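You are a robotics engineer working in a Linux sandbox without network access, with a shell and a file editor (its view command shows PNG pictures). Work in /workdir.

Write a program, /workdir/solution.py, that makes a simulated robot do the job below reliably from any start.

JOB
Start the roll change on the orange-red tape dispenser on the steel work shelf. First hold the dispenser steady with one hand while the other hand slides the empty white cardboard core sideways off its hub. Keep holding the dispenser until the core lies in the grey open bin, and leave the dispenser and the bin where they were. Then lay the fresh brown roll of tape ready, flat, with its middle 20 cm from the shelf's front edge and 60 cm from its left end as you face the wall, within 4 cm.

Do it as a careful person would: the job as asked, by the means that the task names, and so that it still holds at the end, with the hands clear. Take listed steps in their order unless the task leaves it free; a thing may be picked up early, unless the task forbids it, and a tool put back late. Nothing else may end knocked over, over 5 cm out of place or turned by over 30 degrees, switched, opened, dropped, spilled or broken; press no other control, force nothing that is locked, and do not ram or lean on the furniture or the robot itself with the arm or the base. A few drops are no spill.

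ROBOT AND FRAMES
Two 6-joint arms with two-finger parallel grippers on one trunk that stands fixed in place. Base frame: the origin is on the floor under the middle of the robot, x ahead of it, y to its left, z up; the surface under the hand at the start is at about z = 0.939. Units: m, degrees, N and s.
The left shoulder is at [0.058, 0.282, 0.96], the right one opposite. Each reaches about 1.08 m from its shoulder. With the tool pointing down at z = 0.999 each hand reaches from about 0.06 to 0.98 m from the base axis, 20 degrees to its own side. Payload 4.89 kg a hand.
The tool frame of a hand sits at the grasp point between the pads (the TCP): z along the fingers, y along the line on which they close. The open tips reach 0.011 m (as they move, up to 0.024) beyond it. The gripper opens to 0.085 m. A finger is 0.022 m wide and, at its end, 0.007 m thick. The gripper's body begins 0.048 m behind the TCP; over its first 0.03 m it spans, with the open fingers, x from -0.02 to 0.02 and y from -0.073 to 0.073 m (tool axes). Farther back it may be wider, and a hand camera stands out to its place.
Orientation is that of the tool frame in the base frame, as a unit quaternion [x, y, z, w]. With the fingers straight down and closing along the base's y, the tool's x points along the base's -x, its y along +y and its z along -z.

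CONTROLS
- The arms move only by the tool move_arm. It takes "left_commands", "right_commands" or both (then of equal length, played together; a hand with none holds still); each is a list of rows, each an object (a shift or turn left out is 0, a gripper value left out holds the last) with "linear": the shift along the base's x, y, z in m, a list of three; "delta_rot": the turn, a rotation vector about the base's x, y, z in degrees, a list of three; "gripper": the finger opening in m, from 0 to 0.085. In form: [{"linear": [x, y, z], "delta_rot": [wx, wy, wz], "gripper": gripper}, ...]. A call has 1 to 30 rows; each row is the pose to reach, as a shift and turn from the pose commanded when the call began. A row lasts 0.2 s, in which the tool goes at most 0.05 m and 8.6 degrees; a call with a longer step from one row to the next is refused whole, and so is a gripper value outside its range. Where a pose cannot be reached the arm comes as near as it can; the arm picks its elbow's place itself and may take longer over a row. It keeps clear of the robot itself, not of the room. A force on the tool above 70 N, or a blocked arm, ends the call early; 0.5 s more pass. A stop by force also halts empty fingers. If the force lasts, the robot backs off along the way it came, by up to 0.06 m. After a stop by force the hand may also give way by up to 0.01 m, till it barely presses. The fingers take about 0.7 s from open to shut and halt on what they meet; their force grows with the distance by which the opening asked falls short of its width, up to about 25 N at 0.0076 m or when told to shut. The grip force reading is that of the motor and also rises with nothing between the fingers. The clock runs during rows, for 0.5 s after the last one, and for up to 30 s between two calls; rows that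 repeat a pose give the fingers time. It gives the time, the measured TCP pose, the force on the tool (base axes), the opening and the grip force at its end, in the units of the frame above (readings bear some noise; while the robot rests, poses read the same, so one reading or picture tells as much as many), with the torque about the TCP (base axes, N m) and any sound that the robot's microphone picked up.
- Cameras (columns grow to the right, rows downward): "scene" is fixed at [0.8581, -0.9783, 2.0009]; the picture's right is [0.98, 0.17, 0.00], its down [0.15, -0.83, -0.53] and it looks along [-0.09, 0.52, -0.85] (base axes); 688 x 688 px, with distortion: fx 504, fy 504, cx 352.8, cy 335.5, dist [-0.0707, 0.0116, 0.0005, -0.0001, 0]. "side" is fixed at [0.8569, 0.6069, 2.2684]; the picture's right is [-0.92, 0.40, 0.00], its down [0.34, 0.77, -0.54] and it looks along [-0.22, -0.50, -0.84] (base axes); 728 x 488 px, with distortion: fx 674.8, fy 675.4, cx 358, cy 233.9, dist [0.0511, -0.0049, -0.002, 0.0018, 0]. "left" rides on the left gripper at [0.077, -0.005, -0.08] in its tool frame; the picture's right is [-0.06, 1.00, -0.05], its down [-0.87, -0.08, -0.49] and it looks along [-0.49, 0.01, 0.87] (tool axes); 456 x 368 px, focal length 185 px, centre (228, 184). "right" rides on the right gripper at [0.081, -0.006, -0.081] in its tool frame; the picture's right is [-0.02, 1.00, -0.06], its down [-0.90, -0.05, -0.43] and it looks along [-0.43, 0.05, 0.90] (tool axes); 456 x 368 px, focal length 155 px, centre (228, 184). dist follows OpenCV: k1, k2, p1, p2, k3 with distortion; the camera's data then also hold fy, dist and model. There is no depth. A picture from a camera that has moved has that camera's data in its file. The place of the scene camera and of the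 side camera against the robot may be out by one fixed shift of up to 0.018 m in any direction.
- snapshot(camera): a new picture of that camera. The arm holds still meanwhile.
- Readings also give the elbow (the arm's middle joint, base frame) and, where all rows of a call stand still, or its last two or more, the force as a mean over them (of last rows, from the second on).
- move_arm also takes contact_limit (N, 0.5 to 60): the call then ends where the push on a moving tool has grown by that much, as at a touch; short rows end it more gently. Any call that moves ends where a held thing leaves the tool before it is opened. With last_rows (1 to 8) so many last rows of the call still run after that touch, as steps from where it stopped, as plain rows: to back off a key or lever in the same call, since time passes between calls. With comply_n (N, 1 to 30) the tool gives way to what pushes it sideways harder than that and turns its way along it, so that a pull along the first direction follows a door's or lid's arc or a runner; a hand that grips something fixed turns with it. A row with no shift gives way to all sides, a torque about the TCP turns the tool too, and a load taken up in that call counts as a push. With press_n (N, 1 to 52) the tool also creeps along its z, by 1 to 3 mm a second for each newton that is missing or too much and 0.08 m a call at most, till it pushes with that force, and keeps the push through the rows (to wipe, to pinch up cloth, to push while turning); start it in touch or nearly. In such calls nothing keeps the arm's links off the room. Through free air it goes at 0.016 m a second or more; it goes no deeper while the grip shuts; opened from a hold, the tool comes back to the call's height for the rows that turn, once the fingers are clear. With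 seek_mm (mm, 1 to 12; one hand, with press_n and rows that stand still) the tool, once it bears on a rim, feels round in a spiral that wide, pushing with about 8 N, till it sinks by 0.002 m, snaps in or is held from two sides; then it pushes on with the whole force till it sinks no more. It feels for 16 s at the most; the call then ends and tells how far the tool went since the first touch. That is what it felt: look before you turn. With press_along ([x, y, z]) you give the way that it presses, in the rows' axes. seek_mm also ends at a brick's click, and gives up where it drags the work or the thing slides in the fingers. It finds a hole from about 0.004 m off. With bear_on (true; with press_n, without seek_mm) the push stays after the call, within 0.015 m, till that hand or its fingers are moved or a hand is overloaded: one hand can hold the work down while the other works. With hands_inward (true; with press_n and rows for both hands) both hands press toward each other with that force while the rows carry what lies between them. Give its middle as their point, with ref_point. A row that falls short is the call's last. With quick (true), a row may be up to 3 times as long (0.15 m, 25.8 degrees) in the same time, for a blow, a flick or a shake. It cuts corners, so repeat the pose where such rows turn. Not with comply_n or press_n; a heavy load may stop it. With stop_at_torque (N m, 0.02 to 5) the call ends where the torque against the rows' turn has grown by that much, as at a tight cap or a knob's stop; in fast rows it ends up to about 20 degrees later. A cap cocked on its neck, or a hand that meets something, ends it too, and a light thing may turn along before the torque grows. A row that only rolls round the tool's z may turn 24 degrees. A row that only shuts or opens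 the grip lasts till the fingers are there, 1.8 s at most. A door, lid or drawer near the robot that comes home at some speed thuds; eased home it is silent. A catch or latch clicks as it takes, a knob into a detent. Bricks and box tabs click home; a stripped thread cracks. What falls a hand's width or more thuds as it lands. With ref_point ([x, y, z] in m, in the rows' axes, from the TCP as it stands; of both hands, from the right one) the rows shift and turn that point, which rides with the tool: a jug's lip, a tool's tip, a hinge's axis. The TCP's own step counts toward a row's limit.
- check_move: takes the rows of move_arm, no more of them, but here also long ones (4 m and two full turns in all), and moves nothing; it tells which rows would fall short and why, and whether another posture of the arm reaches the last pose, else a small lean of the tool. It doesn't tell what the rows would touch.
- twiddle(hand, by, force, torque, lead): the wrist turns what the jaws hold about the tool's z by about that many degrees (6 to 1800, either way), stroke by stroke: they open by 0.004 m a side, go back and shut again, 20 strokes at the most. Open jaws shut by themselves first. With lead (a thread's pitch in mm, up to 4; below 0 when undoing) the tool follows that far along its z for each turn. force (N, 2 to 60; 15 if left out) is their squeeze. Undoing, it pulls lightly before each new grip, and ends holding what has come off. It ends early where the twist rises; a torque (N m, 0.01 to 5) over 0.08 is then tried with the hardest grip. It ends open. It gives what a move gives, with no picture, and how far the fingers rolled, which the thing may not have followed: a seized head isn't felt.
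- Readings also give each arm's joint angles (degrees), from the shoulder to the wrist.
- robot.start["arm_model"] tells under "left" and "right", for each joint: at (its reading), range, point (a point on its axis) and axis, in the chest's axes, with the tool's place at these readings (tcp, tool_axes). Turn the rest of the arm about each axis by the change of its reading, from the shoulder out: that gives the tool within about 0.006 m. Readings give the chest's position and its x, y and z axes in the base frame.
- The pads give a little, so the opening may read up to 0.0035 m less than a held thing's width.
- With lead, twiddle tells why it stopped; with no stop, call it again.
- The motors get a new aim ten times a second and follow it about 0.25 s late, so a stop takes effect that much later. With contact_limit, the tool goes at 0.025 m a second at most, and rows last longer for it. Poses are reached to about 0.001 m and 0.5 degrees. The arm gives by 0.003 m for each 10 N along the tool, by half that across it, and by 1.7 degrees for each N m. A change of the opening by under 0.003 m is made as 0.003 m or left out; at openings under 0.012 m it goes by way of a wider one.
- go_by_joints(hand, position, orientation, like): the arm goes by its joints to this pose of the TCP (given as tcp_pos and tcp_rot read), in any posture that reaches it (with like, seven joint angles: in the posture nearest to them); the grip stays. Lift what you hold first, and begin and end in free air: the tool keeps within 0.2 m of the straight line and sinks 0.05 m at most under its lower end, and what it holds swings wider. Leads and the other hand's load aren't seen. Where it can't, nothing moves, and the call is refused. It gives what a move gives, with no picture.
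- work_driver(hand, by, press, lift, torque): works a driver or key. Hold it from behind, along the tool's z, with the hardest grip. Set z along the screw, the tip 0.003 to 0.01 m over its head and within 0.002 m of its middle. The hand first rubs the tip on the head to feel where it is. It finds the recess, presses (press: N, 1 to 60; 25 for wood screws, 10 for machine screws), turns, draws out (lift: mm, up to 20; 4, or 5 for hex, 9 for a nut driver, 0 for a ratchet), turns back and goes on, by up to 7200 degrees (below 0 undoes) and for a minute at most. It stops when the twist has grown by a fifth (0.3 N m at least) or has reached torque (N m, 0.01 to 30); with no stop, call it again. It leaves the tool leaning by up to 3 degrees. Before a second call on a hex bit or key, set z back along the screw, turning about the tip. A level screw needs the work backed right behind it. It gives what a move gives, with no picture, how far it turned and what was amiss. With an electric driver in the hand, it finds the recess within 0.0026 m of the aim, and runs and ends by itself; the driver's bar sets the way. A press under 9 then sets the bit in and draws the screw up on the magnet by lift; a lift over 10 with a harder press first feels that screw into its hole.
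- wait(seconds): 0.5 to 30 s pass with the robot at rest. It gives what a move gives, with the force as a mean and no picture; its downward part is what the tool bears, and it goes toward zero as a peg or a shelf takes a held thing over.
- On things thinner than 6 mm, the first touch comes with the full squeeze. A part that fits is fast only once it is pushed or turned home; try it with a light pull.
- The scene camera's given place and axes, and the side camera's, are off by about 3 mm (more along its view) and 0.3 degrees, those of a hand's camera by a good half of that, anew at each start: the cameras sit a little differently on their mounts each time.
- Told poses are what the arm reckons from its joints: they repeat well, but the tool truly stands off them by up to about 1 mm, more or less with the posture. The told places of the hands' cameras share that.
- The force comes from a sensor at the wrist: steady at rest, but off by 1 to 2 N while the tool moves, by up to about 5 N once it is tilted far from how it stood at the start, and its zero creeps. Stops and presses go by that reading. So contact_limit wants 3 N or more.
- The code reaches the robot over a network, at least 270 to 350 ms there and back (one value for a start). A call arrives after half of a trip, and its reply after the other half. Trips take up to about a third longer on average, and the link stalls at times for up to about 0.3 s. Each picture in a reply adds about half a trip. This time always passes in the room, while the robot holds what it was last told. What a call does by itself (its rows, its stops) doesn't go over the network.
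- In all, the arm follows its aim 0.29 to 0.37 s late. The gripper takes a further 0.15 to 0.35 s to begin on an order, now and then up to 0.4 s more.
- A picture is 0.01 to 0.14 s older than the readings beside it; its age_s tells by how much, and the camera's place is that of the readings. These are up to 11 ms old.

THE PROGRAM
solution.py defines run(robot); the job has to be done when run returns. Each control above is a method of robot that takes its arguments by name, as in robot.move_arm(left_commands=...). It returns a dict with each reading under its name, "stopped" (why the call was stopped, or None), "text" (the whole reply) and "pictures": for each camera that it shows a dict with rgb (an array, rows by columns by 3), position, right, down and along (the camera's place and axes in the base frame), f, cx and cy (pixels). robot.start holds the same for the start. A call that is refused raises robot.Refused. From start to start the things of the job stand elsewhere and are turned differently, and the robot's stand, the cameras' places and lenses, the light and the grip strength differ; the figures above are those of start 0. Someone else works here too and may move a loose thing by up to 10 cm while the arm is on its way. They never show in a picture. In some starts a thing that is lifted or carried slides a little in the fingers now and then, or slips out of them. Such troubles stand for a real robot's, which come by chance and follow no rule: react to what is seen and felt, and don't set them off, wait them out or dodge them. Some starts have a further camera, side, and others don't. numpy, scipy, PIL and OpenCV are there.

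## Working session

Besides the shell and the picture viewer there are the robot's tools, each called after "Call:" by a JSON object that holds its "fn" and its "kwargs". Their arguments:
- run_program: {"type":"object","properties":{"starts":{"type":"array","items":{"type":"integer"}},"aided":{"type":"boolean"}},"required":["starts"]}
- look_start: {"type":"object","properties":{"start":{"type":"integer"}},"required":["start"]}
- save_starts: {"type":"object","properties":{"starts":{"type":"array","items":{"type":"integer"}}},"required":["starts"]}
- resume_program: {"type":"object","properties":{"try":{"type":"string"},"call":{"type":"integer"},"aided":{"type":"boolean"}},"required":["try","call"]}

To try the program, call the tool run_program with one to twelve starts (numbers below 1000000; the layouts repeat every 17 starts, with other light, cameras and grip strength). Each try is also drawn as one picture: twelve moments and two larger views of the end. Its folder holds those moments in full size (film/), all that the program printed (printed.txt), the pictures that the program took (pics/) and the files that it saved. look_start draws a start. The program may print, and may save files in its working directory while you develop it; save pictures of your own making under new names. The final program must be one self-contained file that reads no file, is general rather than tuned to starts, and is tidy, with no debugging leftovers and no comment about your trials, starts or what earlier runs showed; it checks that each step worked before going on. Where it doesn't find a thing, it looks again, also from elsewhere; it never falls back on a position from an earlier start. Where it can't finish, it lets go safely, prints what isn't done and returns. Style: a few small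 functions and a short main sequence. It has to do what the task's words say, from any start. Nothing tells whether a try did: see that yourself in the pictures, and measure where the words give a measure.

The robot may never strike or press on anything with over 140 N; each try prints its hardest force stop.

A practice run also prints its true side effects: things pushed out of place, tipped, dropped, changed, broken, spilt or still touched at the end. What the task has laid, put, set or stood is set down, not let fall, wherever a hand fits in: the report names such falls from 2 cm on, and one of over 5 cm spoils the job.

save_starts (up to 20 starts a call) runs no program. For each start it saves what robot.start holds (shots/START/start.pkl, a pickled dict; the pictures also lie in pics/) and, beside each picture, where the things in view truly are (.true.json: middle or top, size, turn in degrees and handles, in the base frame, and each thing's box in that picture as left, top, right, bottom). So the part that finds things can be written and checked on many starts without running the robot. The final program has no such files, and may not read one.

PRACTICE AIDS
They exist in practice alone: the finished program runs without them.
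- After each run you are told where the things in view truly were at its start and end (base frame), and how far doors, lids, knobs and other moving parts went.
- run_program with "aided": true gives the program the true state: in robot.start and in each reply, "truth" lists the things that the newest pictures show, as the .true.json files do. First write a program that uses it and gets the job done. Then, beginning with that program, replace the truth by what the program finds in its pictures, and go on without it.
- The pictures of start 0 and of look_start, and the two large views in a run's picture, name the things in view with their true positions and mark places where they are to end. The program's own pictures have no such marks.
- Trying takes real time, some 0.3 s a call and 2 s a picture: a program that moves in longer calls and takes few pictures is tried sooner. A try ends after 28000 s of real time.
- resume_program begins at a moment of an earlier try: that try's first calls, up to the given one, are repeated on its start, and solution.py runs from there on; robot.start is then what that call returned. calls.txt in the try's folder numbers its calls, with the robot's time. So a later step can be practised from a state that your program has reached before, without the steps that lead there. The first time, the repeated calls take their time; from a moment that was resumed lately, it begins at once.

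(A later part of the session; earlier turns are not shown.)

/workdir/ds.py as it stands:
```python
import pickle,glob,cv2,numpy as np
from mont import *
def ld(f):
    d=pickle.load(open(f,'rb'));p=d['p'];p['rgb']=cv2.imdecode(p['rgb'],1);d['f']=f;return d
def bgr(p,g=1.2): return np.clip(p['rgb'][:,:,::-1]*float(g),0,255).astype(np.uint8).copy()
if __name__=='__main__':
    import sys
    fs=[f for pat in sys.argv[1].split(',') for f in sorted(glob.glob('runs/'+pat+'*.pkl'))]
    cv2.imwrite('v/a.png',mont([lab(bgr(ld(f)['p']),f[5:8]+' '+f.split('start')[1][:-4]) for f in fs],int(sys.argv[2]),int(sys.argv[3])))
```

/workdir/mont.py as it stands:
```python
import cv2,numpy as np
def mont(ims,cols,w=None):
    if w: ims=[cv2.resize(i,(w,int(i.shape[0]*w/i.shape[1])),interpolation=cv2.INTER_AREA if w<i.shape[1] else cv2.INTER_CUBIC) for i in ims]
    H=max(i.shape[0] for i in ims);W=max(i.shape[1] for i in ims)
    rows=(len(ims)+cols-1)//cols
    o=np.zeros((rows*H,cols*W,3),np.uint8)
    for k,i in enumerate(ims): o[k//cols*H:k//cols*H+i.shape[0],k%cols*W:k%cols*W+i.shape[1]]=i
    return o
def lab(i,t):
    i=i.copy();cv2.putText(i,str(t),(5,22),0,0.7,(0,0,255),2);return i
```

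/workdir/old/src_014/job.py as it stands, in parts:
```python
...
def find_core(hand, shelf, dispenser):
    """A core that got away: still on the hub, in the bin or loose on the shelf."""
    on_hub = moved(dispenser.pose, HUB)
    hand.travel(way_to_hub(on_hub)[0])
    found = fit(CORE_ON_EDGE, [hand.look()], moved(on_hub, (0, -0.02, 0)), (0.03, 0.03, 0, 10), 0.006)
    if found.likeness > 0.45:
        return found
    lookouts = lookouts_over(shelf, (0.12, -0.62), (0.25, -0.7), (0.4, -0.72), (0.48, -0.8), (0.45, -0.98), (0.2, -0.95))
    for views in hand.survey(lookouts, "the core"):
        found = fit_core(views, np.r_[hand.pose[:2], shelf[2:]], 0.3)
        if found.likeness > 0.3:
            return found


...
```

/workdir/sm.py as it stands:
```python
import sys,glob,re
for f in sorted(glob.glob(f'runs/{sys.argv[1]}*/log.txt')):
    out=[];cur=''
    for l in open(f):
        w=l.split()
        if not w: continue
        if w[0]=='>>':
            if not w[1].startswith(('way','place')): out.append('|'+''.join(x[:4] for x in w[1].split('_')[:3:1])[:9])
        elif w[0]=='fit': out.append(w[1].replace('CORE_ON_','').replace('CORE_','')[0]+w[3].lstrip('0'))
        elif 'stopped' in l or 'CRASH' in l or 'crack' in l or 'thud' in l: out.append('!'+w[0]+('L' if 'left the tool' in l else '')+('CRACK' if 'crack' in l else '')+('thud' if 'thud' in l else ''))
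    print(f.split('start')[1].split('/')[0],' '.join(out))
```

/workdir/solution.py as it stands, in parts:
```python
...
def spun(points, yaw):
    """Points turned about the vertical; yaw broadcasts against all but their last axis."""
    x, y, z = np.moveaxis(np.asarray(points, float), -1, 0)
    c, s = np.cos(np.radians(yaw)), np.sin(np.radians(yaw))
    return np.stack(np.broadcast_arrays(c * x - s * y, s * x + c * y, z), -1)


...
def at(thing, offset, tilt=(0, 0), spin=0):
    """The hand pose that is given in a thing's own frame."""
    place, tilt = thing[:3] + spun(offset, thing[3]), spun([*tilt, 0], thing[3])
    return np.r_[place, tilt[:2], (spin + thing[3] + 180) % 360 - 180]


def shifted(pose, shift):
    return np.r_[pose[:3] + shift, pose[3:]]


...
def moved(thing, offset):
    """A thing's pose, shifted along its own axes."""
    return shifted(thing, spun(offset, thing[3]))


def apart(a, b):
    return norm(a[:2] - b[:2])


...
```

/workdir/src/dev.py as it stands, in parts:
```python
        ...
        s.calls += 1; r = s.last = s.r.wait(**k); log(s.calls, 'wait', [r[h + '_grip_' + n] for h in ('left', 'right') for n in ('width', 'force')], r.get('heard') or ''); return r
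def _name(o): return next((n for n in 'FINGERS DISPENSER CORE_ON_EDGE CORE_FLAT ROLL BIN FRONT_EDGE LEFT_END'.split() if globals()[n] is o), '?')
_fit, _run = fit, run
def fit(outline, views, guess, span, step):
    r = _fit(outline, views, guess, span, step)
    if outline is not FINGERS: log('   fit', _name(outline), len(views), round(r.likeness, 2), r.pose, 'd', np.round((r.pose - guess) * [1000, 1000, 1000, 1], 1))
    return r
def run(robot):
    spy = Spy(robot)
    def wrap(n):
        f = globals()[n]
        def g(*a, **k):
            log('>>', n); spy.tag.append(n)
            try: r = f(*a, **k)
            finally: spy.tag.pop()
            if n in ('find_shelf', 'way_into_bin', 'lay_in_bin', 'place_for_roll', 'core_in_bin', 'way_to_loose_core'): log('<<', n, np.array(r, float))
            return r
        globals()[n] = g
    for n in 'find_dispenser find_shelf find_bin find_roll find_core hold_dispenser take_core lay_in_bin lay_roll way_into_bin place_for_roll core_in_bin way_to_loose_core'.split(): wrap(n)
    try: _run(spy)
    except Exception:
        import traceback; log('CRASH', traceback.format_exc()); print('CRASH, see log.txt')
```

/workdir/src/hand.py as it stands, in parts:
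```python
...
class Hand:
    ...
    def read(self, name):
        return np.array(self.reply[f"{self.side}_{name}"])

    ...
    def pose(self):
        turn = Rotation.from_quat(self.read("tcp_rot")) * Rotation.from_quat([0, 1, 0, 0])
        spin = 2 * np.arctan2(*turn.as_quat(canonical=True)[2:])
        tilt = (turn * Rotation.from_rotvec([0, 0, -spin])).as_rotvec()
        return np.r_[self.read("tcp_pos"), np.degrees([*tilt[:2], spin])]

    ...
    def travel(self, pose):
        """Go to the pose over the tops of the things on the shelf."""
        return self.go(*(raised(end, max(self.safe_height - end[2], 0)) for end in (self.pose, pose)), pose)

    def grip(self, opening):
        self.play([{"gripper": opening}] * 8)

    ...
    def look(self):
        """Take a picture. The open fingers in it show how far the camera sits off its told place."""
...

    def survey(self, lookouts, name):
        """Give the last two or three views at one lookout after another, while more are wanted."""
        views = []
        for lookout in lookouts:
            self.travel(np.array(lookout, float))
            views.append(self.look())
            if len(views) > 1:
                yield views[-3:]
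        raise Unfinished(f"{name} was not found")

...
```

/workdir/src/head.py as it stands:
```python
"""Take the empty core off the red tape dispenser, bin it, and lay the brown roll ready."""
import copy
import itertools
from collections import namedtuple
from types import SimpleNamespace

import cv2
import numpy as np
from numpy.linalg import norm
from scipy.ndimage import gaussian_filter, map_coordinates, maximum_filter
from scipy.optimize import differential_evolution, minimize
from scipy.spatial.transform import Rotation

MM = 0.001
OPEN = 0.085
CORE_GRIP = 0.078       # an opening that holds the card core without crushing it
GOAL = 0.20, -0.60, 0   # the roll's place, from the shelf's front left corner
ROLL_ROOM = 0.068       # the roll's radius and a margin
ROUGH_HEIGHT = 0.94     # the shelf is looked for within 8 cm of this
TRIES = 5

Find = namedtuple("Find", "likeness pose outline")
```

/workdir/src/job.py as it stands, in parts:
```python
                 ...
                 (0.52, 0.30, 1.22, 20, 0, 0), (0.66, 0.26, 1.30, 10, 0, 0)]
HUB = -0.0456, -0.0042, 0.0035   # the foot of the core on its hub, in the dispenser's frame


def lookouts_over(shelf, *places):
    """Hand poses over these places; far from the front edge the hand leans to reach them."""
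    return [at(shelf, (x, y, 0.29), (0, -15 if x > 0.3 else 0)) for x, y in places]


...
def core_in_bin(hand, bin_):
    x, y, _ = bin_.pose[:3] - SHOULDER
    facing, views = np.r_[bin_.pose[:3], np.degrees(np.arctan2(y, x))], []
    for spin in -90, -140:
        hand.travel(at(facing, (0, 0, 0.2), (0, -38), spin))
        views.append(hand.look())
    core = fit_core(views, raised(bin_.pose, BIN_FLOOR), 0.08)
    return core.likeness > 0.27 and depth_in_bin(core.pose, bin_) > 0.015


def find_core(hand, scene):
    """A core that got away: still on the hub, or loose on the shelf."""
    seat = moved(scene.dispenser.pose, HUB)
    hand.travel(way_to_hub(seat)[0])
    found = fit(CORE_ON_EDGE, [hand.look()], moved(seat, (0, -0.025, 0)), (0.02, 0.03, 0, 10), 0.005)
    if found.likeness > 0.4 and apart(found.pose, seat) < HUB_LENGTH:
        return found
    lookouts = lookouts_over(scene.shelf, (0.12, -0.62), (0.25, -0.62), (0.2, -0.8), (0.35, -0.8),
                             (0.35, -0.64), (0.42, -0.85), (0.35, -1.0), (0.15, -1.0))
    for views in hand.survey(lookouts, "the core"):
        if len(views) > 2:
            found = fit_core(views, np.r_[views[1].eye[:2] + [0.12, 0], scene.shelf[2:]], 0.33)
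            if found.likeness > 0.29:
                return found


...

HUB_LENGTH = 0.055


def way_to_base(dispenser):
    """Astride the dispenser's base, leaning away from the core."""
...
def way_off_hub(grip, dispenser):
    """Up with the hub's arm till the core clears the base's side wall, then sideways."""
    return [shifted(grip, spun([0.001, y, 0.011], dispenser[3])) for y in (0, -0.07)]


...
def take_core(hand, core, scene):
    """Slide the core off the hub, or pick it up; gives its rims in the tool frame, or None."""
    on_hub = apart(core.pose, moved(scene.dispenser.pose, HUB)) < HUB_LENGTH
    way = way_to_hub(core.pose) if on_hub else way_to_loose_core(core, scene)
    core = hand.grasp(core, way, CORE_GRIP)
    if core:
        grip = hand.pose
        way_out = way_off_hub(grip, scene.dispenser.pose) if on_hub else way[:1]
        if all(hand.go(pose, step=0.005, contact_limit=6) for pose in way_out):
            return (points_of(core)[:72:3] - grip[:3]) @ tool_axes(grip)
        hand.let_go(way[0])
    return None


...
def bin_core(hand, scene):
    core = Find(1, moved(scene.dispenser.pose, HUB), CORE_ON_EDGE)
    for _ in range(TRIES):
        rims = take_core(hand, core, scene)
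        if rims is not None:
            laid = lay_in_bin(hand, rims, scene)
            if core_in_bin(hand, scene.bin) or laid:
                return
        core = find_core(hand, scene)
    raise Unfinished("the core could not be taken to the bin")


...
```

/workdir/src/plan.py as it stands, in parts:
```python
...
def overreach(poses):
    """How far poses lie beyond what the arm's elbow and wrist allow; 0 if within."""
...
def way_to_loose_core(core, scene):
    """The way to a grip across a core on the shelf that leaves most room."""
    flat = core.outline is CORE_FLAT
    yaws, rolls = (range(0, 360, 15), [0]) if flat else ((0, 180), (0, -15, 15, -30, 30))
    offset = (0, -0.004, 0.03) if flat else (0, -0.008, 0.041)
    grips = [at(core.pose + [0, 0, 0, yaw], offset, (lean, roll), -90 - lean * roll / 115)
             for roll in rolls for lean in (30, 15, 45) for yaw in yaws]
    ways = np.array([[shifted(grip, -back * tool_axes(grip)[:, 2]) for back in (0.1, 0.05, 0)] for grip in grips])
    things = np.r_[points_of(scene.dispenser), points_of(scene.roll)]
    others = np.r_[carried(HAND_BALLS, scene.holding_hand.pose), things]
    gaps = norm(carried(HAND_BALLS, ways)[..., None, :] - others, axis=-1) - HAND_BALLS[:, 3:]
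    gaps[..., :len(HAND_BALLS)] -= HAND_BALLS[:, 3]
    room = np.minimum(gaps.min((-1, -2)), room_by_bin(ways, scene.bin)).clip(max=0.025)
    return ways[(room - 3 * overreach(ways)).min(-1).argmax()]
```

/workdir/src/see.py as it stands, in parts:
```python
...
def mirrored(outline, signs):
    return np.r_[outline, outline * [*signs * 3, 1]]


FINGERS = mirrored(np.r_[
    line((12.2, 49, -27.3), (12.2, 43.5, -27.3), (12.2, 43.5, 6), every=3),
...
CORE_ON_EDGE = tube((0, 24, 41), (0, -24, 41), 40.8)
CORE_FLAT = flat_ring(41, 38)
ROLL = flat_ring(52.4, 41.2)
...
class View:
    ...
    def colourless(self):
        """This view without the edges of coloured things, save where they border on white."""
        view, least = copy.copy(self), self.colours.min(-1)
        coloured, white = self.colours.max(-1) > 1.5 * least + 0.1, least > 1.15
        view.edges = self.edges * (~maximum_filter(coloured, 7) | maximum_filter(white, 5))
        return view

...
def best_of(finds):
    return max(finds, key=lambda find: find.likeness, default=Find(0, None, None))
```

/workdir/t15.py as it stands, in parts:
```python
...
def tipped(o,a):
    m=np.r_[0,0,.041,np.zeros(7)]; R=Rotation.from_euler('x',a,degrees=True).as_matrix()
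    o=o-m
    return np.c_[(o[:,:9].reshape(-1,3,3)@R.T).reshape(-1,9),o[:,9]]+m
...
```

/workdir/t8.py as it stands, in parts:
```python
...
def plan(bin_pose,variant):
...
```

```bash
cd /workdir && cp -r src old/src_016 && python - <<'E'
import re
def sub(f,a,b):
    s=open(f).read(); assert s.count(a)==1,(f,a,s.count(a)); open(f,'w').write(s.replace(a,b))
sub('src/head.py','from scipy.ndimage','from scipy.linalg import block_diag\nfrom scipy.ndimage')
sub('src/see.py','''FINGERS = mirrored(''','''def tipped(outline, angle, height):
    """An outline turned about the x axis through the point at this height."""
    pivot, turn = np.eye(10)[2] * height * MM, Rotation.from_euler("x", angle, degrees=True).as_matrix()
    return pivot + (outline - pivot) @ block_diag(turn, turn, turn, 1).T


FINGERS = mirrored(''')
sub('src/see.py','CORE_FLAT = flat','CORES_TIPPED = [tipped(CORE_ON_EDGE, angle, 41) for angle in range(-48, 25, 6)]\nCORE_FLAT = flat')
s=open('src/job.py').read()
a=s.index('def find_core');b=s.index('    lookouts = lookouts_over(scene.shelf, (0.12')
s=s[:a]+'''def core_by_hub(hand, seat):
    """The core where it hangs on the hub or leans beside it, else None."""
    views = [hand.look_from(at(seat, (0, y, z), (35, 0), -90)) for y, z in [(-0.19, 0.15), (-0.076, 0.11)]]
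    views += [view.colourless() for view in views]
    core = best_of(fit(outline, views, moved(seat, (0, -0.035, 0)), (0.01, 0.035, 0.004, 10), 0.005)
                   for outline in CORES_TIPPED)
    return core if core.likeness > 0.33 and apart(core.pose, seat) < BY_HUB else None


def find_loose_core(hand, shelf):
'''+s[b:]
s=s.replace('''lookouts_over(scene.shelf, (0.12''','lookouts_over(shelf, (0.12').replace('[0.12, 0], scene.shelf[2:]]','[0.12, 0], shelf[2:]]')
s=s.replace('''    facing, views = np.r_[bin_.pose[:3], np.degrees(np.arctan2(y, x))], []
    for spin in -90, -140:
        hand.travel(at(facing, (0, 0, 0.2), (0, -38), spin))
        views.append(hand.look())
''','''    facing = np.r_[bin_.pose[:3], np.degrees(np.arctan2(y, x))]
    views = [hand.look_from(at(facing, (0, 0, 0.2), (0, -38), spin)) for spin in (-90, -140)]
''')
s=s.replace('''HUB_LENGTH = 0.055


''','').replace("in the dispenser's frame\n","in the dispenser's frame\nBY_HUB = 0.075                   # a core this near to there is taken from the side\n")
s=s.replace('''    on_hub = apart(core.pose, moved(scene.dispenser.pose, HUB)) < HUB_LENGTH''','''    by_hub = apart(core.pose, moved(scene.dispenser.pose, HUB)) < BY_HUB''').replace('if on_hub else','if by_hub else')
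s=s.replace('''    return [shifted(grip, spun([0.001, y, 0.011], dispenser[3])) for y in (0, -0.07)]''','''    lift = dispenser[2] + 0.0545 - grip[2]
    return [shifted(grip, spun([0.001, y, lift], dispenser[3])) for y in (0, -0.07)]''')
s=s.replace('''    core = Find(1, moved(scene.dispenser.pose, HUB), CORE_ON_EDGE)
''','''    seat = moved(scene.dispenser.pose, HUB)
    core = Find(1, seat, CORE_ON_EDGE)
''').replace('core = find_core(hand, scene)','core = core_by_hub(hand, seat) or find_loose_core(hand, scene.shelf)')
open('src/job.py','w').write(s)
sub('src/hand.py','''    def survey(self''','''    def look_from(self, lookout):
        self.travel(np.array(lookout, float))
        return self.look()

    def survey(self''')
sub('src/hand.py','''            self.travel(np.array(lookout, float))
            views.append(self.look())
''','''            views.append(self.look_from(lookout))
''')
sub('src/plan.py','''    return ways[(room - 3 * overreach(ways)).min(-1).argmax()]''','''    beyond = overreach(ways) + overreach(ways + [0, 0, 0.1, 0, 0, 0])
    return ways[(room - 3 * beyond).min(-1).argmax()]''')
sub('src/dev.py','find_core hold','core_by_hub find_loose_core hold')
sub('src/dev.py',"is o), '?')","is o), 'T')")
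E
python mk3.py '{12:0.03,13:0.022,14:0.06,15:0.036,16:0.16,0:0.042,1:0.12,2:0.55}' '{}' >/dev/null; bash build.sh dev dev3; grep -n "_DROP =" solution.py
```

```text
677:_DROP = {12:0.03,13:0.022,14:0.06,15:0.036,16:0.16,0:0.042,1:0.12,2:0.55}
```

Call:
{"fn": "run_program", "kwargs": {"starts": [114,115,116,117,118,136,137,138], "aided": true}}

```text
start 114: the program ran to its end; ended at 258 s after 101 calls; force stops 0; side effects: none; picture: runs/017_start114/film.png
truly, at the start (base frame, m): tape dispenser middle [0.62, 0.215, 0.97], turned -104.0 degrees; empty tape core middle [0.575, 0.222, 0.99], turned -14.0 degrees; core bin top [0.793, -0.081, 0.95], turned 80.0 degrees; roll of packing tape middle [0.531, -0.119, 0.97], turned -88.0 degrees; front work shelf top [0.496, -0.431, 0.946], turned -94.0 degrees; right hub arm middle [0.6, 0.236, 0.991], turned to -0.0 degrees (shut 0.0, open 42.0); brown tape end middle [0.569, -0.083, 0.97], turned to 0.0 degrees (shut 0.0, open 110.0); tape end middle [0.583, -0.123, 0.97], turned to -0.0 degrees (shut 0.0, open 110.0); tape end middle [0.58, -0.101, 0.97], turned to -0.0 degrees (shut 0.0, open 110.0); right tape roller middle [0.7, 0.195, 0.962], turned to 0.0 degrees (shut 0.0, open 360.0); core bin middle [0.793, -0.081, 1.009], turned 80.0 degrees
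truly, at the end (base frame, m): tape dispenser middle [0.619, 0.207, 0.97], turned -101.0 degrees; empty tape core middle [0.572, 0.205, 0.993], turned 13.0 degrees; core bin top [0.793, -0.081, 0.95], turned 80.0 degrees; roll of packing tape middle [0.531, -0.119, 0.97], turned -88.0 degrees; front work shelf top [0.496, -0.431, 0.946], turned -94.0 degrees; right hub arm middle [0.598, 0.228, 0.991], turned to -0.0 degrees (shut 0.0, open 42.0); right tape roller middle [0.7, 0.191, 0.962], turned to 0.0 degrees (shut 0.0, open 360.0); tape end middle [0.58, -0.101, 0.97], turned to -0.0 degrees (shut 0.0, open 110.0); core bin middle [0.793, -0.081, 1.009], turned 80.0 degrees; tape end middle [0.583, -0.123, 0.97], turned to -0.0 degrees (shut 0.0, open 110.0)
truly, parts that move: right hub arm turns from 0 (shut) to 42 (open) degrees: -0 at the start, -0 to 4.1 on the way, -0 at the end; brown tape end turns from 0 (shut) to 110 (open) degrees: 0 at the start, 0 to 0 on the way, 0 at the end; tape end turns from 0 (shut) to 110 (open) degrees: -0 at the start, -0 to -0 on the way, -0 at the end; tape end turns from 0 (shut) to 110 (open) degrees: -0 at the start, -0 to -0 on the way, -0 at the end; right tape roller turns from 0 (shut) to 360 (open) degrees: 0 at the start, 0 to 0 on the way, 0 at the end; tape end turns from 0 (shut) to 110 (open) degrees: 0 at the start, 0 to 0 on the way, 0 at the end; tape end turns from 0 (shut) to 110 (open) degrees: 0 at the start, 0 to 0 on the way, 0 at the end; blue hub arm turns from 0 (shut) to 42 (open) degrees: 1.6 at the start, 1.6 to 1.6 on the way, 1.6 at the end
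Not done: the core is not in the bin and the fresh roll is not laid ready, because the core could not be taken to the bin.

start 115: the program ran to its end; ended at 179 s after 75 calls; force stops 0; side effects: none; picture: runs/017_start115/film.png
truly, at the start (base frame, m): tape dispenser middle [0.569, 0.272, 0.959], turned -102.0 degrees; empty tape core middle [0.524, 0.278, 0.98], turned -12.0 degrees; core bin top [0.892, -0.146, 0.939], turned -177.0 degrees; roll of packing tape middle [0.58, -0.156, 0.959], turned -62.0 degrees; front work shelf top [0.551, -0.398, 0.936], turned -86.0 degrees; right hub arm middle [0.548, 0.293, 0.98], turned to -0.0 degrees (shut 0.0, open 42.0); right tape roller middle [0.65, 0.255, 0.952], turned to 0.0 degrees (shut 0.0, open 360.0)
truly, at the end (base frame, m): tape dispenser middle [0.569, 0.273, 0.959], turned -102.0 degrees; empty tape core middle [0.899, -0.146, 0.98], turned 45.0 degrees; core bin top [0.892, -0.146, 0.94], turned -177.0 degrees; roll of packing tape middle [0.597, 0.035, 0.959], turned -62.0 degrees; front work shelf top [0.551, -0.398, 0.936], turned -86.0 degrees; right hub arm middle [0.548, 0.294, 0.98], turned to -0.0 degrees (shut 0.0, open 42.0); right tape roller middle [0.65, 0.255, 0.952], turned to 0.0 degrees (shut 0.0, open 360.0); core bin middle [0.892, -0.146, 0.998], turned -177.0 degrees
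truly, parts that move: right hub arm turns from 0 (shut) to 42 (open) degrees: -0 at the start, -0 to 3.7 on the way, -0 at the end; right tape roller turns from 0 (shut) to 360 (open) degrees: 0 at the start, 0 to 0 on the way, 0 at the end; tape end turns from 0 (shut) to 110 (open) degrees: -0 at the start, -0 to -0 on the way, -0 at the end; tape end turns from 0 (shut) to 110 (open) degrees: -0 at the start, -0 to -0 on the way, -0 at the end; tape end turns from 0 (shut) to 110 (open) degrees: -0 at the start, -0 to -0 on the way, -0 at the end; tape end turns from 0 (shut) to 110 (open) degrees: 0 at the start, 0 to 0 on the way, 0 at the end; tape end turns from 0 (shut) to 110 (open) degrees: 0 at the start, 0 to 0 on the way, 0 at the end; tape end turns from 0 (shut) to 110 (open) degrees: -0 at the start, -0 to -0 on the way, -0 at the end
Done: the core lies in the bin and the fresh roll is ready.

start 116: the program ran to its end; ended at 185 s after 75 calls; force stops 0; side effects: none; picture: runs/017_start116/film.png
truly, at the start (base frame, m): tape dispenser middle [0.586, 0.197, 0.964], turned -84.0 degrees; empty tape core middle [0.541, 0.188, 0.984], turned 6.0 degrees; core bin top [0.842, -0.106, 0.944], turned -177.0 degrees; roll of packing tape middle [0.615, -0.179, 0.964], turned -84.0 degrees; front work shelf top [0.546, -0.469, 0.94], turned -88.0 degrees; right hub arm middle [0.56, 0.21, 0.985], turned to -0.0 degrees (shut 0.0, open 42.0); right tape roller middle [0.668, 0.205, 0.956], turned to 0.0 degrees (shut 0.0, open 360.0); brown tape end middle [0.65, -0.141, 0.964], turned to 0.0 degrees (shut 0.0, open 110.0); tape end middle [0.663, -0.158, 0.964], turned to -0.0 degrees (shut 0.0, open 110.0); core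 bin middle [0.842, -0.106, 1.003], turned -177.0 degrees; tape end middle [0.752, -0.489, 0.964], turned to 0.0 degrees (shut 0.0, open 110.0); tape end middle [0.745, -0.509, 0.964], turned to 0.0 degrees (shut 0.0, open 110.0)
truly, at the end (base frame, m): tape dispenser middle [0.586, 0.196, 0.964], turned -84.0 degrees; empty tape core middle [0.819, -0.113, 0.968], turned 159.0 degrees; core bin top [0.842, -0.106, 0.944], turned -177.0 degrees; roll of packing tape middle [0.61, -0.039, 0.964], turned -84.0 degrees; front work shelf top [0.546, -0.469, 0.94], turned -88.0 degrees; right hub arm middle [0.56, 0.21, 0.985], turned to -0.0 degrees (shut 0.0, open 42.0); tape end middle [0.657, -0.018, 0.964], turned to 0.0 degrees (shut 0.0, open 110.0); brown tape end middle [0.645, -0.001, 0.964], turned to 0.0 degrees (shut 0.0, open 110.0); right tape roller middle [0.668, 0.204, 0.956], turned to -0.0 degrees (shut 0.0, open 360.0); core bin middle [0.842, -0.106, 1.003], turned -177.0 degrees
truly, parts that move: right hub arm turns from 0 (shut) to 42 (open) degrees: -0 at the start, -0 to 3.7 on the way, -0 at the end; right tape roller turns from 0 (shut) to 360 (open) degrees: 0 at the start, 0 to 0 on the way, -0 at the end; brown tape end turns from 0 (shut) to 110 (open) degrees: 0 at the start, 0 to 0 on the way, 0 at the end; tape end turns from 0 (shut) to 110 (open) degrees: -0 at the start, -0 to -0 on the way, -0 at the end; tape end turns from 0 (shut) to 110 (open) degrees: 0 at the start, 0 to 0 on the way, 0 at the end; tape end turns from 0 (shut) to 110 (open) degrees: 0 at the start, 0 to 0 on the way, 0 at the end; tape end turns from 0 (shut) to 110 (open) degrees: -0 at the start, -0 to -0 on the way, -0 at the end; tape end turns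 from 0 (shut) to 110 (open) degrees: 0 at the start, 0 to 0 on the way, 0 at the end
Done: the core lies in the bin and the fresh roll is ready.

start 117: the program ran to its end; ended at 185 s after 75 calls; force stops 0; side effects: none; picture: runs/017_start117/film.png
truly, at the start (base frame, m): tape dispenser middle [0.563, 0.241, 0.962], turned -83.0 degrees; empty tape core middle [0.519, 0.232, 0.982], turned 7.0 degrees; core bin top [0.905, -0.197, 0.942], turned 180.0 degrees; roll of packing tape middle [0.601, -0.188, 0.962], turned -86.0 degrees; front work shelf top [0.55, -0.418, 0.938], turned -87.0 degrees; right hub arm middle [0.537, 0.254, 0.983], turned to -0.0 degrees (shut 0.0, open 42.0); right tape roller middle [0.645, 0.251, 0.954], turned to 0.0 degrees (shut 0.0, open 360.0); brown tape end middle [0.637, -0.151, 0.962], turned to 0.0 degrees (shut 0.0, open 110.0); tape end middle [0.649, -0.169, 0.962], turned to -0.0 degrees (shut 0.0, open 110.0)
truly, at the end (base frame, m): tape dispenser middle [0.563, 0.241, 0.962], turned -83.0 degrees; empty tape core middle [0.917, -0.182, 0.983], turned 51.0 degrees; core bin top [0.904, -0.196, 0.942], turned 180.0 degrees; roll of packing tape middle [0.598, 0.014, 0.962], turned -86.0 degrees; front work shelf top [0.55, -0.418, 0.938], turned -87.0 degrees; right hub arm middle [0.537, 0.254, 0.983], turned to -0.0 degrees (shut 0.0, open 42.0); tape end middle [0.646, 0.033, 0.962], turned to -0.0 degrees (shut 0.0, open 110.0); brown tape end middle [0.634, 0.051, 0.962], turned to 0.0 degrees (shut 0.0, open 110.0); right tape roller middle [0.645, 0.252, 0.954], turned to -0.0 degrees (shut 0.0, open 360.0); core bin middle [0.904, -0.196, 1.001], turned 180.0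 degrees
truly, parts that move: right hub arm turns from 0 (shut) to 42 (open) degrees: -0 at the start, -0 to 3.8 on the way, -0 at the end; right tape roller turns from 0 (shut) to 360 (open) degrees: 0 at the start, 0 to 0 on the way, -0 at the end; brown tape end turns from 0 (shut) to 110 (open) degrees: 0 at the start, 0 to 0 on the way, 0 at the end; tape end turns from 0 (shut) to 110 (open) degrees: -0 at the start, -0 to -0 on the way, -0 at the end; tape end turns from 0 (shut) to 110 (open) degrees: -0 at the start, -0 to -0 on the way, -0 at the end; tape end turns from 0 (shut) to 110 (open) degrees: 0 at the start, 0 to 0 on the way, 0 at the end; tape end turns from 0 (shut) to 110 (open) degrees: 0 at the start, 0 to 0 on the way, 0 at the end; tape end turns from 0 (shut) to 110 (open) degrees: -0 at the start, -0 to -0 on the way, -0 at the end
Done: the core lies in the bin and the fresh roll is ready.

start 118: the program ran to its end; ended at 194 s after 80 calls; force stops 0; side effects: none; picture: runs/017_start118/film.png
truly, at the start (base frame, m): tape dispenser middle [0.622, 0.12, 0.963], turned -112.0 degrees; empty tape core middle [0.578, 0.133, 0.983], turned -22.0 degrees; core bin top [0.903, -0.365, 0.943], turned -144.0 degrees; roll of packing tape middle [0.558, -0.307, 0.963], turned -104.0 degrees; front work shelf top [0.48, -0.523, 0.939], turned -96.0 degrees; tape end middle [0.61, -0.303, 0.963], turned to -0.0 degrees (shut 0.0, open 110.0); brown tape end middle [0.604, -0.283, 0.963], turned to 0.0 degrees (shut 0.0, open 110.0); right hub arm middle [0.605, 0.145, 0.984], turned to -0.0 degrees (shut 0.0, open 42.0); right tape roller middle [0.698, 0.089, 0.955], turned to 0.0 degrees (shut 0.0,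 open 360.0); core bin middle [0.903, -0.365, 1.001], turned -144.0 degrees
truly, at the end (base frame, m): 
truly, parts that move: tape end turns from 0 (shut) to 110 (open) degrees: -0 at the start, -0 to -0 on the way, -0 at the end; brown tape end turns from 0 (shut) to 110 (open) degrees: 0 at the start, 0 to 0 on the way, 0 at the end; right hub arm turns from 0 (shut) to 42 (open) degrees: -0 at the start, -0 to 3.2 on the way, -0 at the end; right tape roller turns from 0 (shut) to 360 (open) degrees: 0 at the start, 0 to 0 on the way, -0 at the end; tape end turns from 0 (shut) to 110 (open) degrees: -0 at the start, -0 to -0 on the way, -0 at the end; tape end turns from 0 (shut) to 110 (open) degrees: -0 at the start, -0 to -0 on the way, -0 at the end; tape end turns from 0 (shut) to 110 (open) degrees: 0 at the start, 0 to 0 on the way, 0 at the end; tape end turns from 0 (shut) to 110 (open) degrees: -0 at the start, -0 to -0 on the way, -0 at the end
Done: the core lies in the bin and the fresh roll is ready.

start 136: the program ran to its end; ended at 183 s after 75 calls; force stops 0; side effects: none; picture: runs/017_start136/film.png
truly, at the start (base frame, m): tape dispenser middle [0.577, 0.274, 0.963], turned -88.0 degrees; empty tape core middle [0.532, 0.268, 0.983], turned 2.0 degrees; core bin top [0.917, 0.027, 0.943], turned 38.0 degrees; roll of packing tape middle [0.604, -0.109, 0.963], turned -69.0 degrees; front work shelf top [0.569, -0.39, 0.939], turned -84.0 degrees; right hub arm middle [0.552, 0.289, 0.984], turned to -0.0 degrees (shut 0.0, open 42.0); brown tape end middle [0.628, -0.063, 0.963], turned to 0.0 degrees (shut 0.0, open 110.0); right tape roller middle [0.66, 0.277, 0.955], turned to 0.0 degrees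 (shut 0.0, open 360.0); tape end middle [0.645, -0.076, 0.963], turned to -0.0 degrees (shut 0.0, open 110.0); tape end middle [0.633, -0.153, 0.963], turned to 0.0 degrees (shut 0.0, open 110.0); tape end middle [0.654, -0.096, 0.963], turned to -0.0 degrees (shut 0.0, open 110.0); tape end middle [0.648, -0.137, 0.963], turned to -0.0 degrees (shut 0.0, open 110.0); tape end middle [0.656, -0.117, 0.963], turned to -0.0 degrees (shut 0.0, open 110.0)
truly, at the end (base frame, m): tape dispenser middle [0.577, 0.274, 0.963], turned -88.0 degrees; empty tape core middle [0.897, 0.022, 0.967], turned -137.0 degrees; core bin top [0.917, 0.027, 0.943], turned 38.0 degrees; roll of packing tape middle [0.6, 0.043, 0.963], turned -69.0 degrees; front work shelf top [0.569, -0.39, 0.939], turned -84.0 degrees; right hub arm middle [0.552, 0.289, 0.984], turned to -0.0 degrees (shut 0.0, open 42.0); tape end middle [0.628, 0.0, 0.963], turned to 0.0 degrees (shut 0.0, open 110.0); tape end middle [0.643, 0.015, 0.963], turned to 0.0 degrees (shut 0.0, open 110.0); tape end middle [0.651, 0.035, 0.963], turned to 0.0 degrees (shut 0.0, open 110.0); tape end middle [0.65, 0.057, 0.963], turned to 0.0 degrees (shut 0.0, open 110.0); tape end middle [0.64, 0.076, 0.963], turned to 0.0 degrees (shut 0.0, open 110.0); brown tape end middle [0.623, 0.09, 0.963], turned to 0.0 degrees (shut 0.0, open 110.0); right tape roller middle [0.66, 0.278, 0.955], turned to -0.0 degrees (shut 0.0, open 360.0); core bin middle [0.917, 0.027, 1.002], turned 38.0 degrees
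truly, parts that move: right hub arm turns from 0 (shut) to 42 (open) degrees: -0 at the start, -0 to 3.8 on the way, -0 at the end; brown tape end turns from 0 (shut) to 110 (open) degrees: 0 at the start, 0 to 0 on the way, 0 at the end; right tape roller turns from 0 (shut) to 360 (open) degrees: 0 at the start, 0 to 0 on the way, -0 at the end; tape end turns from 0 (shut) to 110 (open) degrees: -0 at the start, -0 to -0 on the way, 0 at the end; tape end turns from 0 (shut) to 110 (open) degrees: 0 at the start, 0 to 0 on the way, 0 at the end; tape end turns from 0 (shut) to 110 (open) degrees: -0 at the start, -0 to -0 on the way, 0 at the end; tape end turns from 0 (shut) to 110 (open) degrees: -0 at the start, -0 to -0 on the way, 0 at the end; tape end turns from 0 (shut) to 110 (open) degrees: -0 at the start, -0 to -0 on the way, 0 at the end
Done: the core lies in the bin and the fresh roll is ready.

start 137: the program ran to its end; ended at 174 s after 66 calls; force stops 0; side effects: none; picture: runs/017_start137/film.png
truly, at the start (base frame, m): tape dispenser middle [0.581, 0.29, 0.963], turned -65.0 degrees; empty tape core middle [0.542, 0.267, 0.983], turned 25.0 degrees; core bin top [0.95, -0.033, 0.943], turned -103.0 degrees; roll of packing tape middle [0.533, -0.089, 0.963], turned -113.0 degrees; front work shelf top [0.587, -0.359, 0.939], turned -83.0 degrees; brown tape end middle [0.583, -0.073, 0.963], turned to 0.0 degrees (shut 0.0, open 110.0); tape end middle [0.585, -0.094, 0.963], turned to -0.0 degrees (shut 0.0, open 110.0); right hub arm middle [0.552, 0.294, 0.984], turned to -0.0 degrees (shut 0.0, open 42.0); right tape roller middle [0.656, 0.325, 0.955], turned to 0.0 degrees (shut 0.0, open 360.0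)
truly, at the end (base frame, m): tape dispenser middle [0.581, 0.29, 0.963], turned -65.0 degrees; empty tape core middle [0.574, 0.199, 0.968], turned 120.0 degrees; core bin top [0.95, -0.033, 0.943], turned -103.0 degrees; roll of packing tape middle [0.533, -0.089, 0.963], turned -113.0 degrees; front work shelf top [0.587, -0.359, 0.939], turned -83.0 degrees; right hub arm middle [0.551, 0.294, 0.984], turned to -0.0 degrees (shut 0.0, open 42.0); right tape roller middle [0.655, 0.325, 0.955], turned to -0.0 degrees (shut 0.0, open 360.0); roll of packing tape middle [0.738, -0.397, 0.963], turned 117.0 degrees; brown tape end middle [0.583, -0.073, 0.963], turned to 0.0 degrees (shut 0.0, open 110.0); tape end middle [0.585, -0.094, 0.963], turned to -0.0 degrees (shut 0.0, open 110.0); roll of packing tape middle [0.774, -0.534, 0.963], turned -133.0 degrees
truly, parts that move: brown tape end turns from 0 (shut) to 110 (open) degrees: 0 at the start, 0 to 0 on the way, 0 at the end; tape end turns from 0 (shut) to 110 (open) degrees: -0 at the start, -0 to -0 on the way, -0 at the end; right hub arm turns from 0 (shut) to 42 (open) degrees: -0 at the start, -0 to 3.8 on the way, -0 at the end; right tape roller turns from 0 (shut) to 360 (open) degrees: 0 at the start, 0 to 0 on the way, -0 at the end; tape end turns from 0 (shut) to 110 (open) degrees: -0 at the start, -0 to -0 on the way, -0 at the end; tape end turns from 0 (shut) to 110 (open) degrees: 0 at the start, 0 to 0 on the way, 0 at the end; tape end turns from 0 (shut) to 110 (open) degrees: -0 at the start, -0 to -0 on the way, -0 at the end; tape end turns from 0 (shut) to 110 (open) degrees: -0 at the start, -0 to -0 on the way, -0 at the end
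Not done: the core is not in the bin and the fresh roll is not laid ready, because the core was not found.

start 138: the program ran to its end; ended at 226 s after 87 calls; force stops 0; side effects: none; picture: runs/017_start138/film.png
truly, at the start (base frame, m): tape dispenser middle [0.598, 0.252, 0.973], turned -84.0 degrees; empty tape core middle [0.553, 0.243, 0.993], turned 6.0 degrees; roll of packing tape middle [0.664, -0.087, 0.973], turned -60.0 degrees; front work shelf top [0.52, -0.415, 0.949], turned -91.0 degrees; right hub arm middle [0.571, 0.265, 0.994], turned to -0.0 degrees (shut 0.0, open 42.0); brown tape end middle [0.68, -0.038, 0.973], turned to 0.0 degrees (shut 0.0, open 110.0); tape end middle [0.712, -0.067, 0.973], turned to -0.0 degrees (shut 0.0, open 110.0); right tape roller middle [0.68, 0.26, 0.965], turned to 0.0 degrees (shut 0.0, open 360.0); roll of packing tape middle [0.779, -0.473, 0.973], turned 109.0 degrees
truly, at the end (base frame, m): tape dispenser middle [0.597, 0.252, 0.973], turned -84.0 degrees; empty tape core middle [0.995, -0.182, 0.994], turned 171.0 degrees; roll of packing tape middle [0.599, 0.013, 0.973], turned -60.0 degrees; front work shelf top [0.52, -0.415, 0.949], turned -91.0 degrees; right hub arm middle [0.571, 0.265, 0.994], turned to -0.0 degrees (shut 0.0, open 42.0); tape end middle [0.646, 0.034, 0.973], turned to 0.0 degrees (shut 0.0, open 110.0); tape end middle [0.633, 0.051, 0.973], turned to 0.0 degrees (shut 0.0, open 110.0); brown tape end middle [0.615, 0.062, 0.973], turned to 0.0 degrees (shut 0.0, open 110.0); right tape roller middle [0.68, 0.26, 0.965], turned to -0.0 degrees (shut 0.0, open 360.0)
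truly, parts that move: right hub arm turns from 0 (shut) to 42 (open) degrees: -0 at the start, -0 to 3.8 on the way, -0 at the end; brown tape end turns from 0 (shut) to 110 (open) degrees: 0 at the start, 0 to 0 on the way, 0 at the end; tape end turns from 0 (shut) to 110 (open) degrees: -0 at the start, -0 to -0 on the way, 0 at the end; right tape roller turns from 0 (shut) to 360 (open) degrees: 0 at the start, 0 to 0 on the way, -0 at the end; tape end turns from 0 (shut) to 110 (open) degrees: -0 at the start, -0 to -0 on the way, -0 at the end; tape end turns from 0 (shut) to 110 (open) degrees: -0 at the start, -0 to -0 on the way, -0 at the end; tape end turns from 0 (shut) to 110 (open) degrees: 0 at the start, 0 to 0 on the way, 0 at the end; tape end turns from 0 (shut) to 110 (open) degrees: 0 at the start, 0 to 0 on the way, 0 at the end
Done: the core lies in the bin and the fresh roll is ready.
```

```bash
cd /workdir && sed -i "s/^    print(f.split/    out=re.sub(r'(T\\\\S+ ?)+',lambda m:'T%s '%max(float(x[1:]) for x in m[0].split()),' '.join(out)).split()\n    print(f.split/" sm.py && python sm.py 017 | sed 's/|finddisp.*|holddisp//' ; cut -c1-150 runs/017_start114/log.txt | sed -n '/SLIP/,$p' | awk '!($1=="fit" && $2=="T" && $4<0.42)' | head -48; python ds.py '017_start114/s1[2-5],017_start137/s1[4-9],017_start118/s1[45]' 4 456
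```

```text
114  D.63 D.45 |takecore E.59 E.46 !SLIP |corebyhub T0.49 |takecore T0.7 !46 |corebyhub T0.48 |takecore T0.68 !60 |corebyhub T0.5 |takecore T0.67 !74 |corebyhub T0.5 |takecore T0.67 !88 |corebyhub T0.5 !99
115  D.55 D.32 |takecore E.52 E.52 !SLIP |corebyhub T0.51 |takecore T0.67 |layinbin B.35 !50 |coreinbin E.6 E.6 F.18 |layroll R.58 R.33 !69 |findroll R.2 R.61
116  D.66 D.56 |takecore E.62 E.62 !SLIP |corebyhub T0.49 |takecore T0.49 |layinbin B.47 !50 |coreinbin E.23 E.23 F.41 |layroll R.58 R.36 !69 |findroll R.24 R.66
117  D.6 D.38 |takecore E.65 E.65 !SLIP |corebyhub T0.5 |takecore T0.62 |layinbin B.42 !50 |coreinbin E.58 E.58 F.19 |layroll R.61 R.34 !69 |findroll R.22 R.6
118  D.64 D.47 |takecore E.6 E.61 |layinbin !32thud !SLIP |coreinbin E.18 E.2 F.12 |corebyhub T0.38 |takecore T0.44 |layinbin B.39 !55 |coreinbin E.22 E.22 F.45 |layroll R.58 R.42 !74 |findroll R.19 R.65
136  D.58 D.37 |takecore E.6 E.45 !SLIP |corebyhub T0.51 |takecore T0.64 |layinbin B.39 !50 |coreinbin E.22 E.22 F.41 |layroll R.54 R.3 !69 |findroll R.2 R.59
137  D.65 D.48 |takecore E.59 E.44 |layinbin !32thud !SLIP |coreinbin E.2 E.2 F.11 |corebyhub T0.26 |findloosc E.2 E.2 F.24 E.19 E.19 F.21 E.16 E.16 F.21 E.19 E.21 F.14 E.18 E.18 F.13 E.18 E.18 F.13 !64
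138  D.6 D.45 |takecore E.64 E.53 |layinbin !32thud !SLIP |coreinbin E.21 E.21 F.12 |corebyhub T0.22 |findloosc E.44 E.44 F.16 |takecore E.52 E.5 |layinbin B.32 !62 |coreinbin E.49 E.49 F.14 |layroll R.65 R.4 !81 |findroll R.19 R.6
SLIP stopped
33 r 71.2 8 [0.5696, 0.1917, 0.999] e [0.8, -0.6, -1.0] F [-0.8, 0.4, 0.0] w 0.0851 0.1  
34 r 72.9 3 [0.5575, 0.1468, 1.0353] e [-0.2, 0.3, -0.2] F [-0.7, 0.2, -0.5] w 0.0851 0.0  
>> core_by_hub
35 r 75.4 8 [0.5312, 0.0354, 1.0991] e [-0.3, -0.1, 0.6] F [-0.4, 0.4, 0.4] w 0.0851 0.0  
36 snap 12 right
37 r 78.7 8 [0.5581, 0.1468, 1.0579] e [0.4, 0.3, -0.6] F [-1.0, -0.2, 0.4] w 0.0851 0.1  
38 snap 13 right
   fit T 4 0.49 [0.5732, 0.2114, 0.9539, -12.0769] d [6.1, 25.0, 5.3, 1.2]
>> take_core
39 r 93.2 7 [0.5576, 0.137, 1.0408] e [0.3, -0.1, -0.1] F [-0.9, 0.2, 0.5] w 0.0851 0.0  
40 snap 14 right
   fit T 1 0.7 [0.5732, 0.2111, 0.9539, -12.0769] d [0.0, -0.3, 0.0, 0.0]
41 r 99.0 3 [0.5706, 0.2008, 0.9944] e [-0.3, 0.4, 0.5] F [-0.6, -0.2, 0.2] w 0.0851 0.0  
42 snap 15 right
   fit T 1 0.52 [0.5728, 0.2121, 0.9539, -12.0769] d [-0.4, 1.0, 0.0, 0.0]
43 r 102.7 8 [0.5705, 0.2006, 0.9949] e [-0.1, -0.2, 0.5] F [-0.9, -0.5, 1.5] w 0.0808 11.9  
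44 wait [0.0792, 59.0, 0.0808, 12.1] 
45 r 105.2 1 [0.571, 0.2001, 0.9978] e [-0.5, -0.3, -1.7] F [-1.8, 0.2, -2.8] w 0.0808 11.8  
46 r 106.8 14 [0.5708, 0.1972, 0.9995] e [15.4, 65.0, -0.0] F [-1.8, -0.8, -0.9] w 0.0803 9.7 stopped in row 3 (right hand): the force on the tool cha
47 r 109.7 8 [0.5709, 0.1975, 0.9992] e [0.1, 0.3, -0.3] F [-0.8, 0.1, 0.2] w 0.0851 0.0  
48 r 111.6 4 [0.5572, 0.1366, 1.0406] e [-0.1, -0.5, -0.3] F [-0.5, 0.4, -0.1] w 0.0851 0.2  
>> core_by_hub
49 r 114.3 8 [0.5315, 0.0362, 1.0984] e [0.0, 0.7, -0.1] F [-0.5, -0.1, 0.7] w 0.0851 0.1  
50 snap 16 right
51 r 117.6 8 [0.5572, 0.1465, 1.0587] e [-0.5, 0.0, 0.2] F [-0.6, 0.3, 0.5] w 0.0851 0.0  
52 snap 17 right
   fit T 4 0.48 [0.5732, 0.2096, 0.9535, -11.9678] d [6.1, 23.2, 5.0, 1.3]
>> take_core
53 r 131.0 7 [0.5585, 0.1357, 1.0398] e [1.0, 0.4, -0.7] F [-0.6, -0.2, 0.1] w 0.0851 0.0  
54 snap 18 right
   fit T 1 0.68 [0.573, 0.2096, 0.9535, -11.9678] d [-0.2, -0.0, 0.0, 0.0]
55 r 136.8 3 [0.5699, 0.198, 0.9941] e [-0.9, -0.8, 0.6] F [-0.5, 0.1, 0.2] w 0.0851 0.0  
56 snap 19 right
   fit T 1 0.49 [0.573, 0.2099, 0.9535, -11.9678] d [-0.0, 0.3, 0.0, 0.0]
57 r 140.6 8 [0.57, 0.1979, 0.9948] e [0.1, -0.1, 0.7] F [1.3, -1.0, 2.0] w 0.0803 9.4  
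58 wait [0.0792, 58.7, 0.0803, 9.0] 
59 r 143.2 1 [0.5716, 0.1982, 0.9979] e [0.6, 0.5, -1.6] F [-3.1, -0.9, -1.4] w 0.0803 8.8  
60 r 144.7 15 [0.5704, 0.1946, 0.9985] e [15.5, 65.1, -1.0] F [-2.0, 0.3, -0.5] w 0.0803 8.9 stopped in row 3 (right hand): the force on the tool chan
61 r 147.5 8 [0.5707, 0.195, 0.9984] e [0.3, 0.4, -0.1] F [-0.7, -0.1, 0.0] w 0.0848 0.0  
62 r 149.3 4 [0.5573, 0.1353, 1.0411] e [-0.2, 0.0, 0.6] F [-0.4, 0.5, -0.6] w 0.0848 0.1  
>> core_by_hub
63 r 151.9 8 [0.5318, 0.0352, 1.0983] e [0.3, -0.3, -0.2] F [-0.2, -0.1, 0.5] w 0.0848 0.0  
64 snap 20 right
65 r 155.1 8 [0.558, 0.1472, 1.0583] e [0.3, 0.7, -0.2] F [-0.9, 0.1, 0.4] w 0.0848 0.0  
66 snap 21 right
   fit T 4 0.42 [0.5714, 0.2042, 0.9564, -14.1367] d [4.4, 17.8, 7.9, -0.9]
   fit T 4 0.5 [0.5723, 0.2072, 0.9536, -12.228] d [5.2, 20.8, 5.0, 1.0]
```

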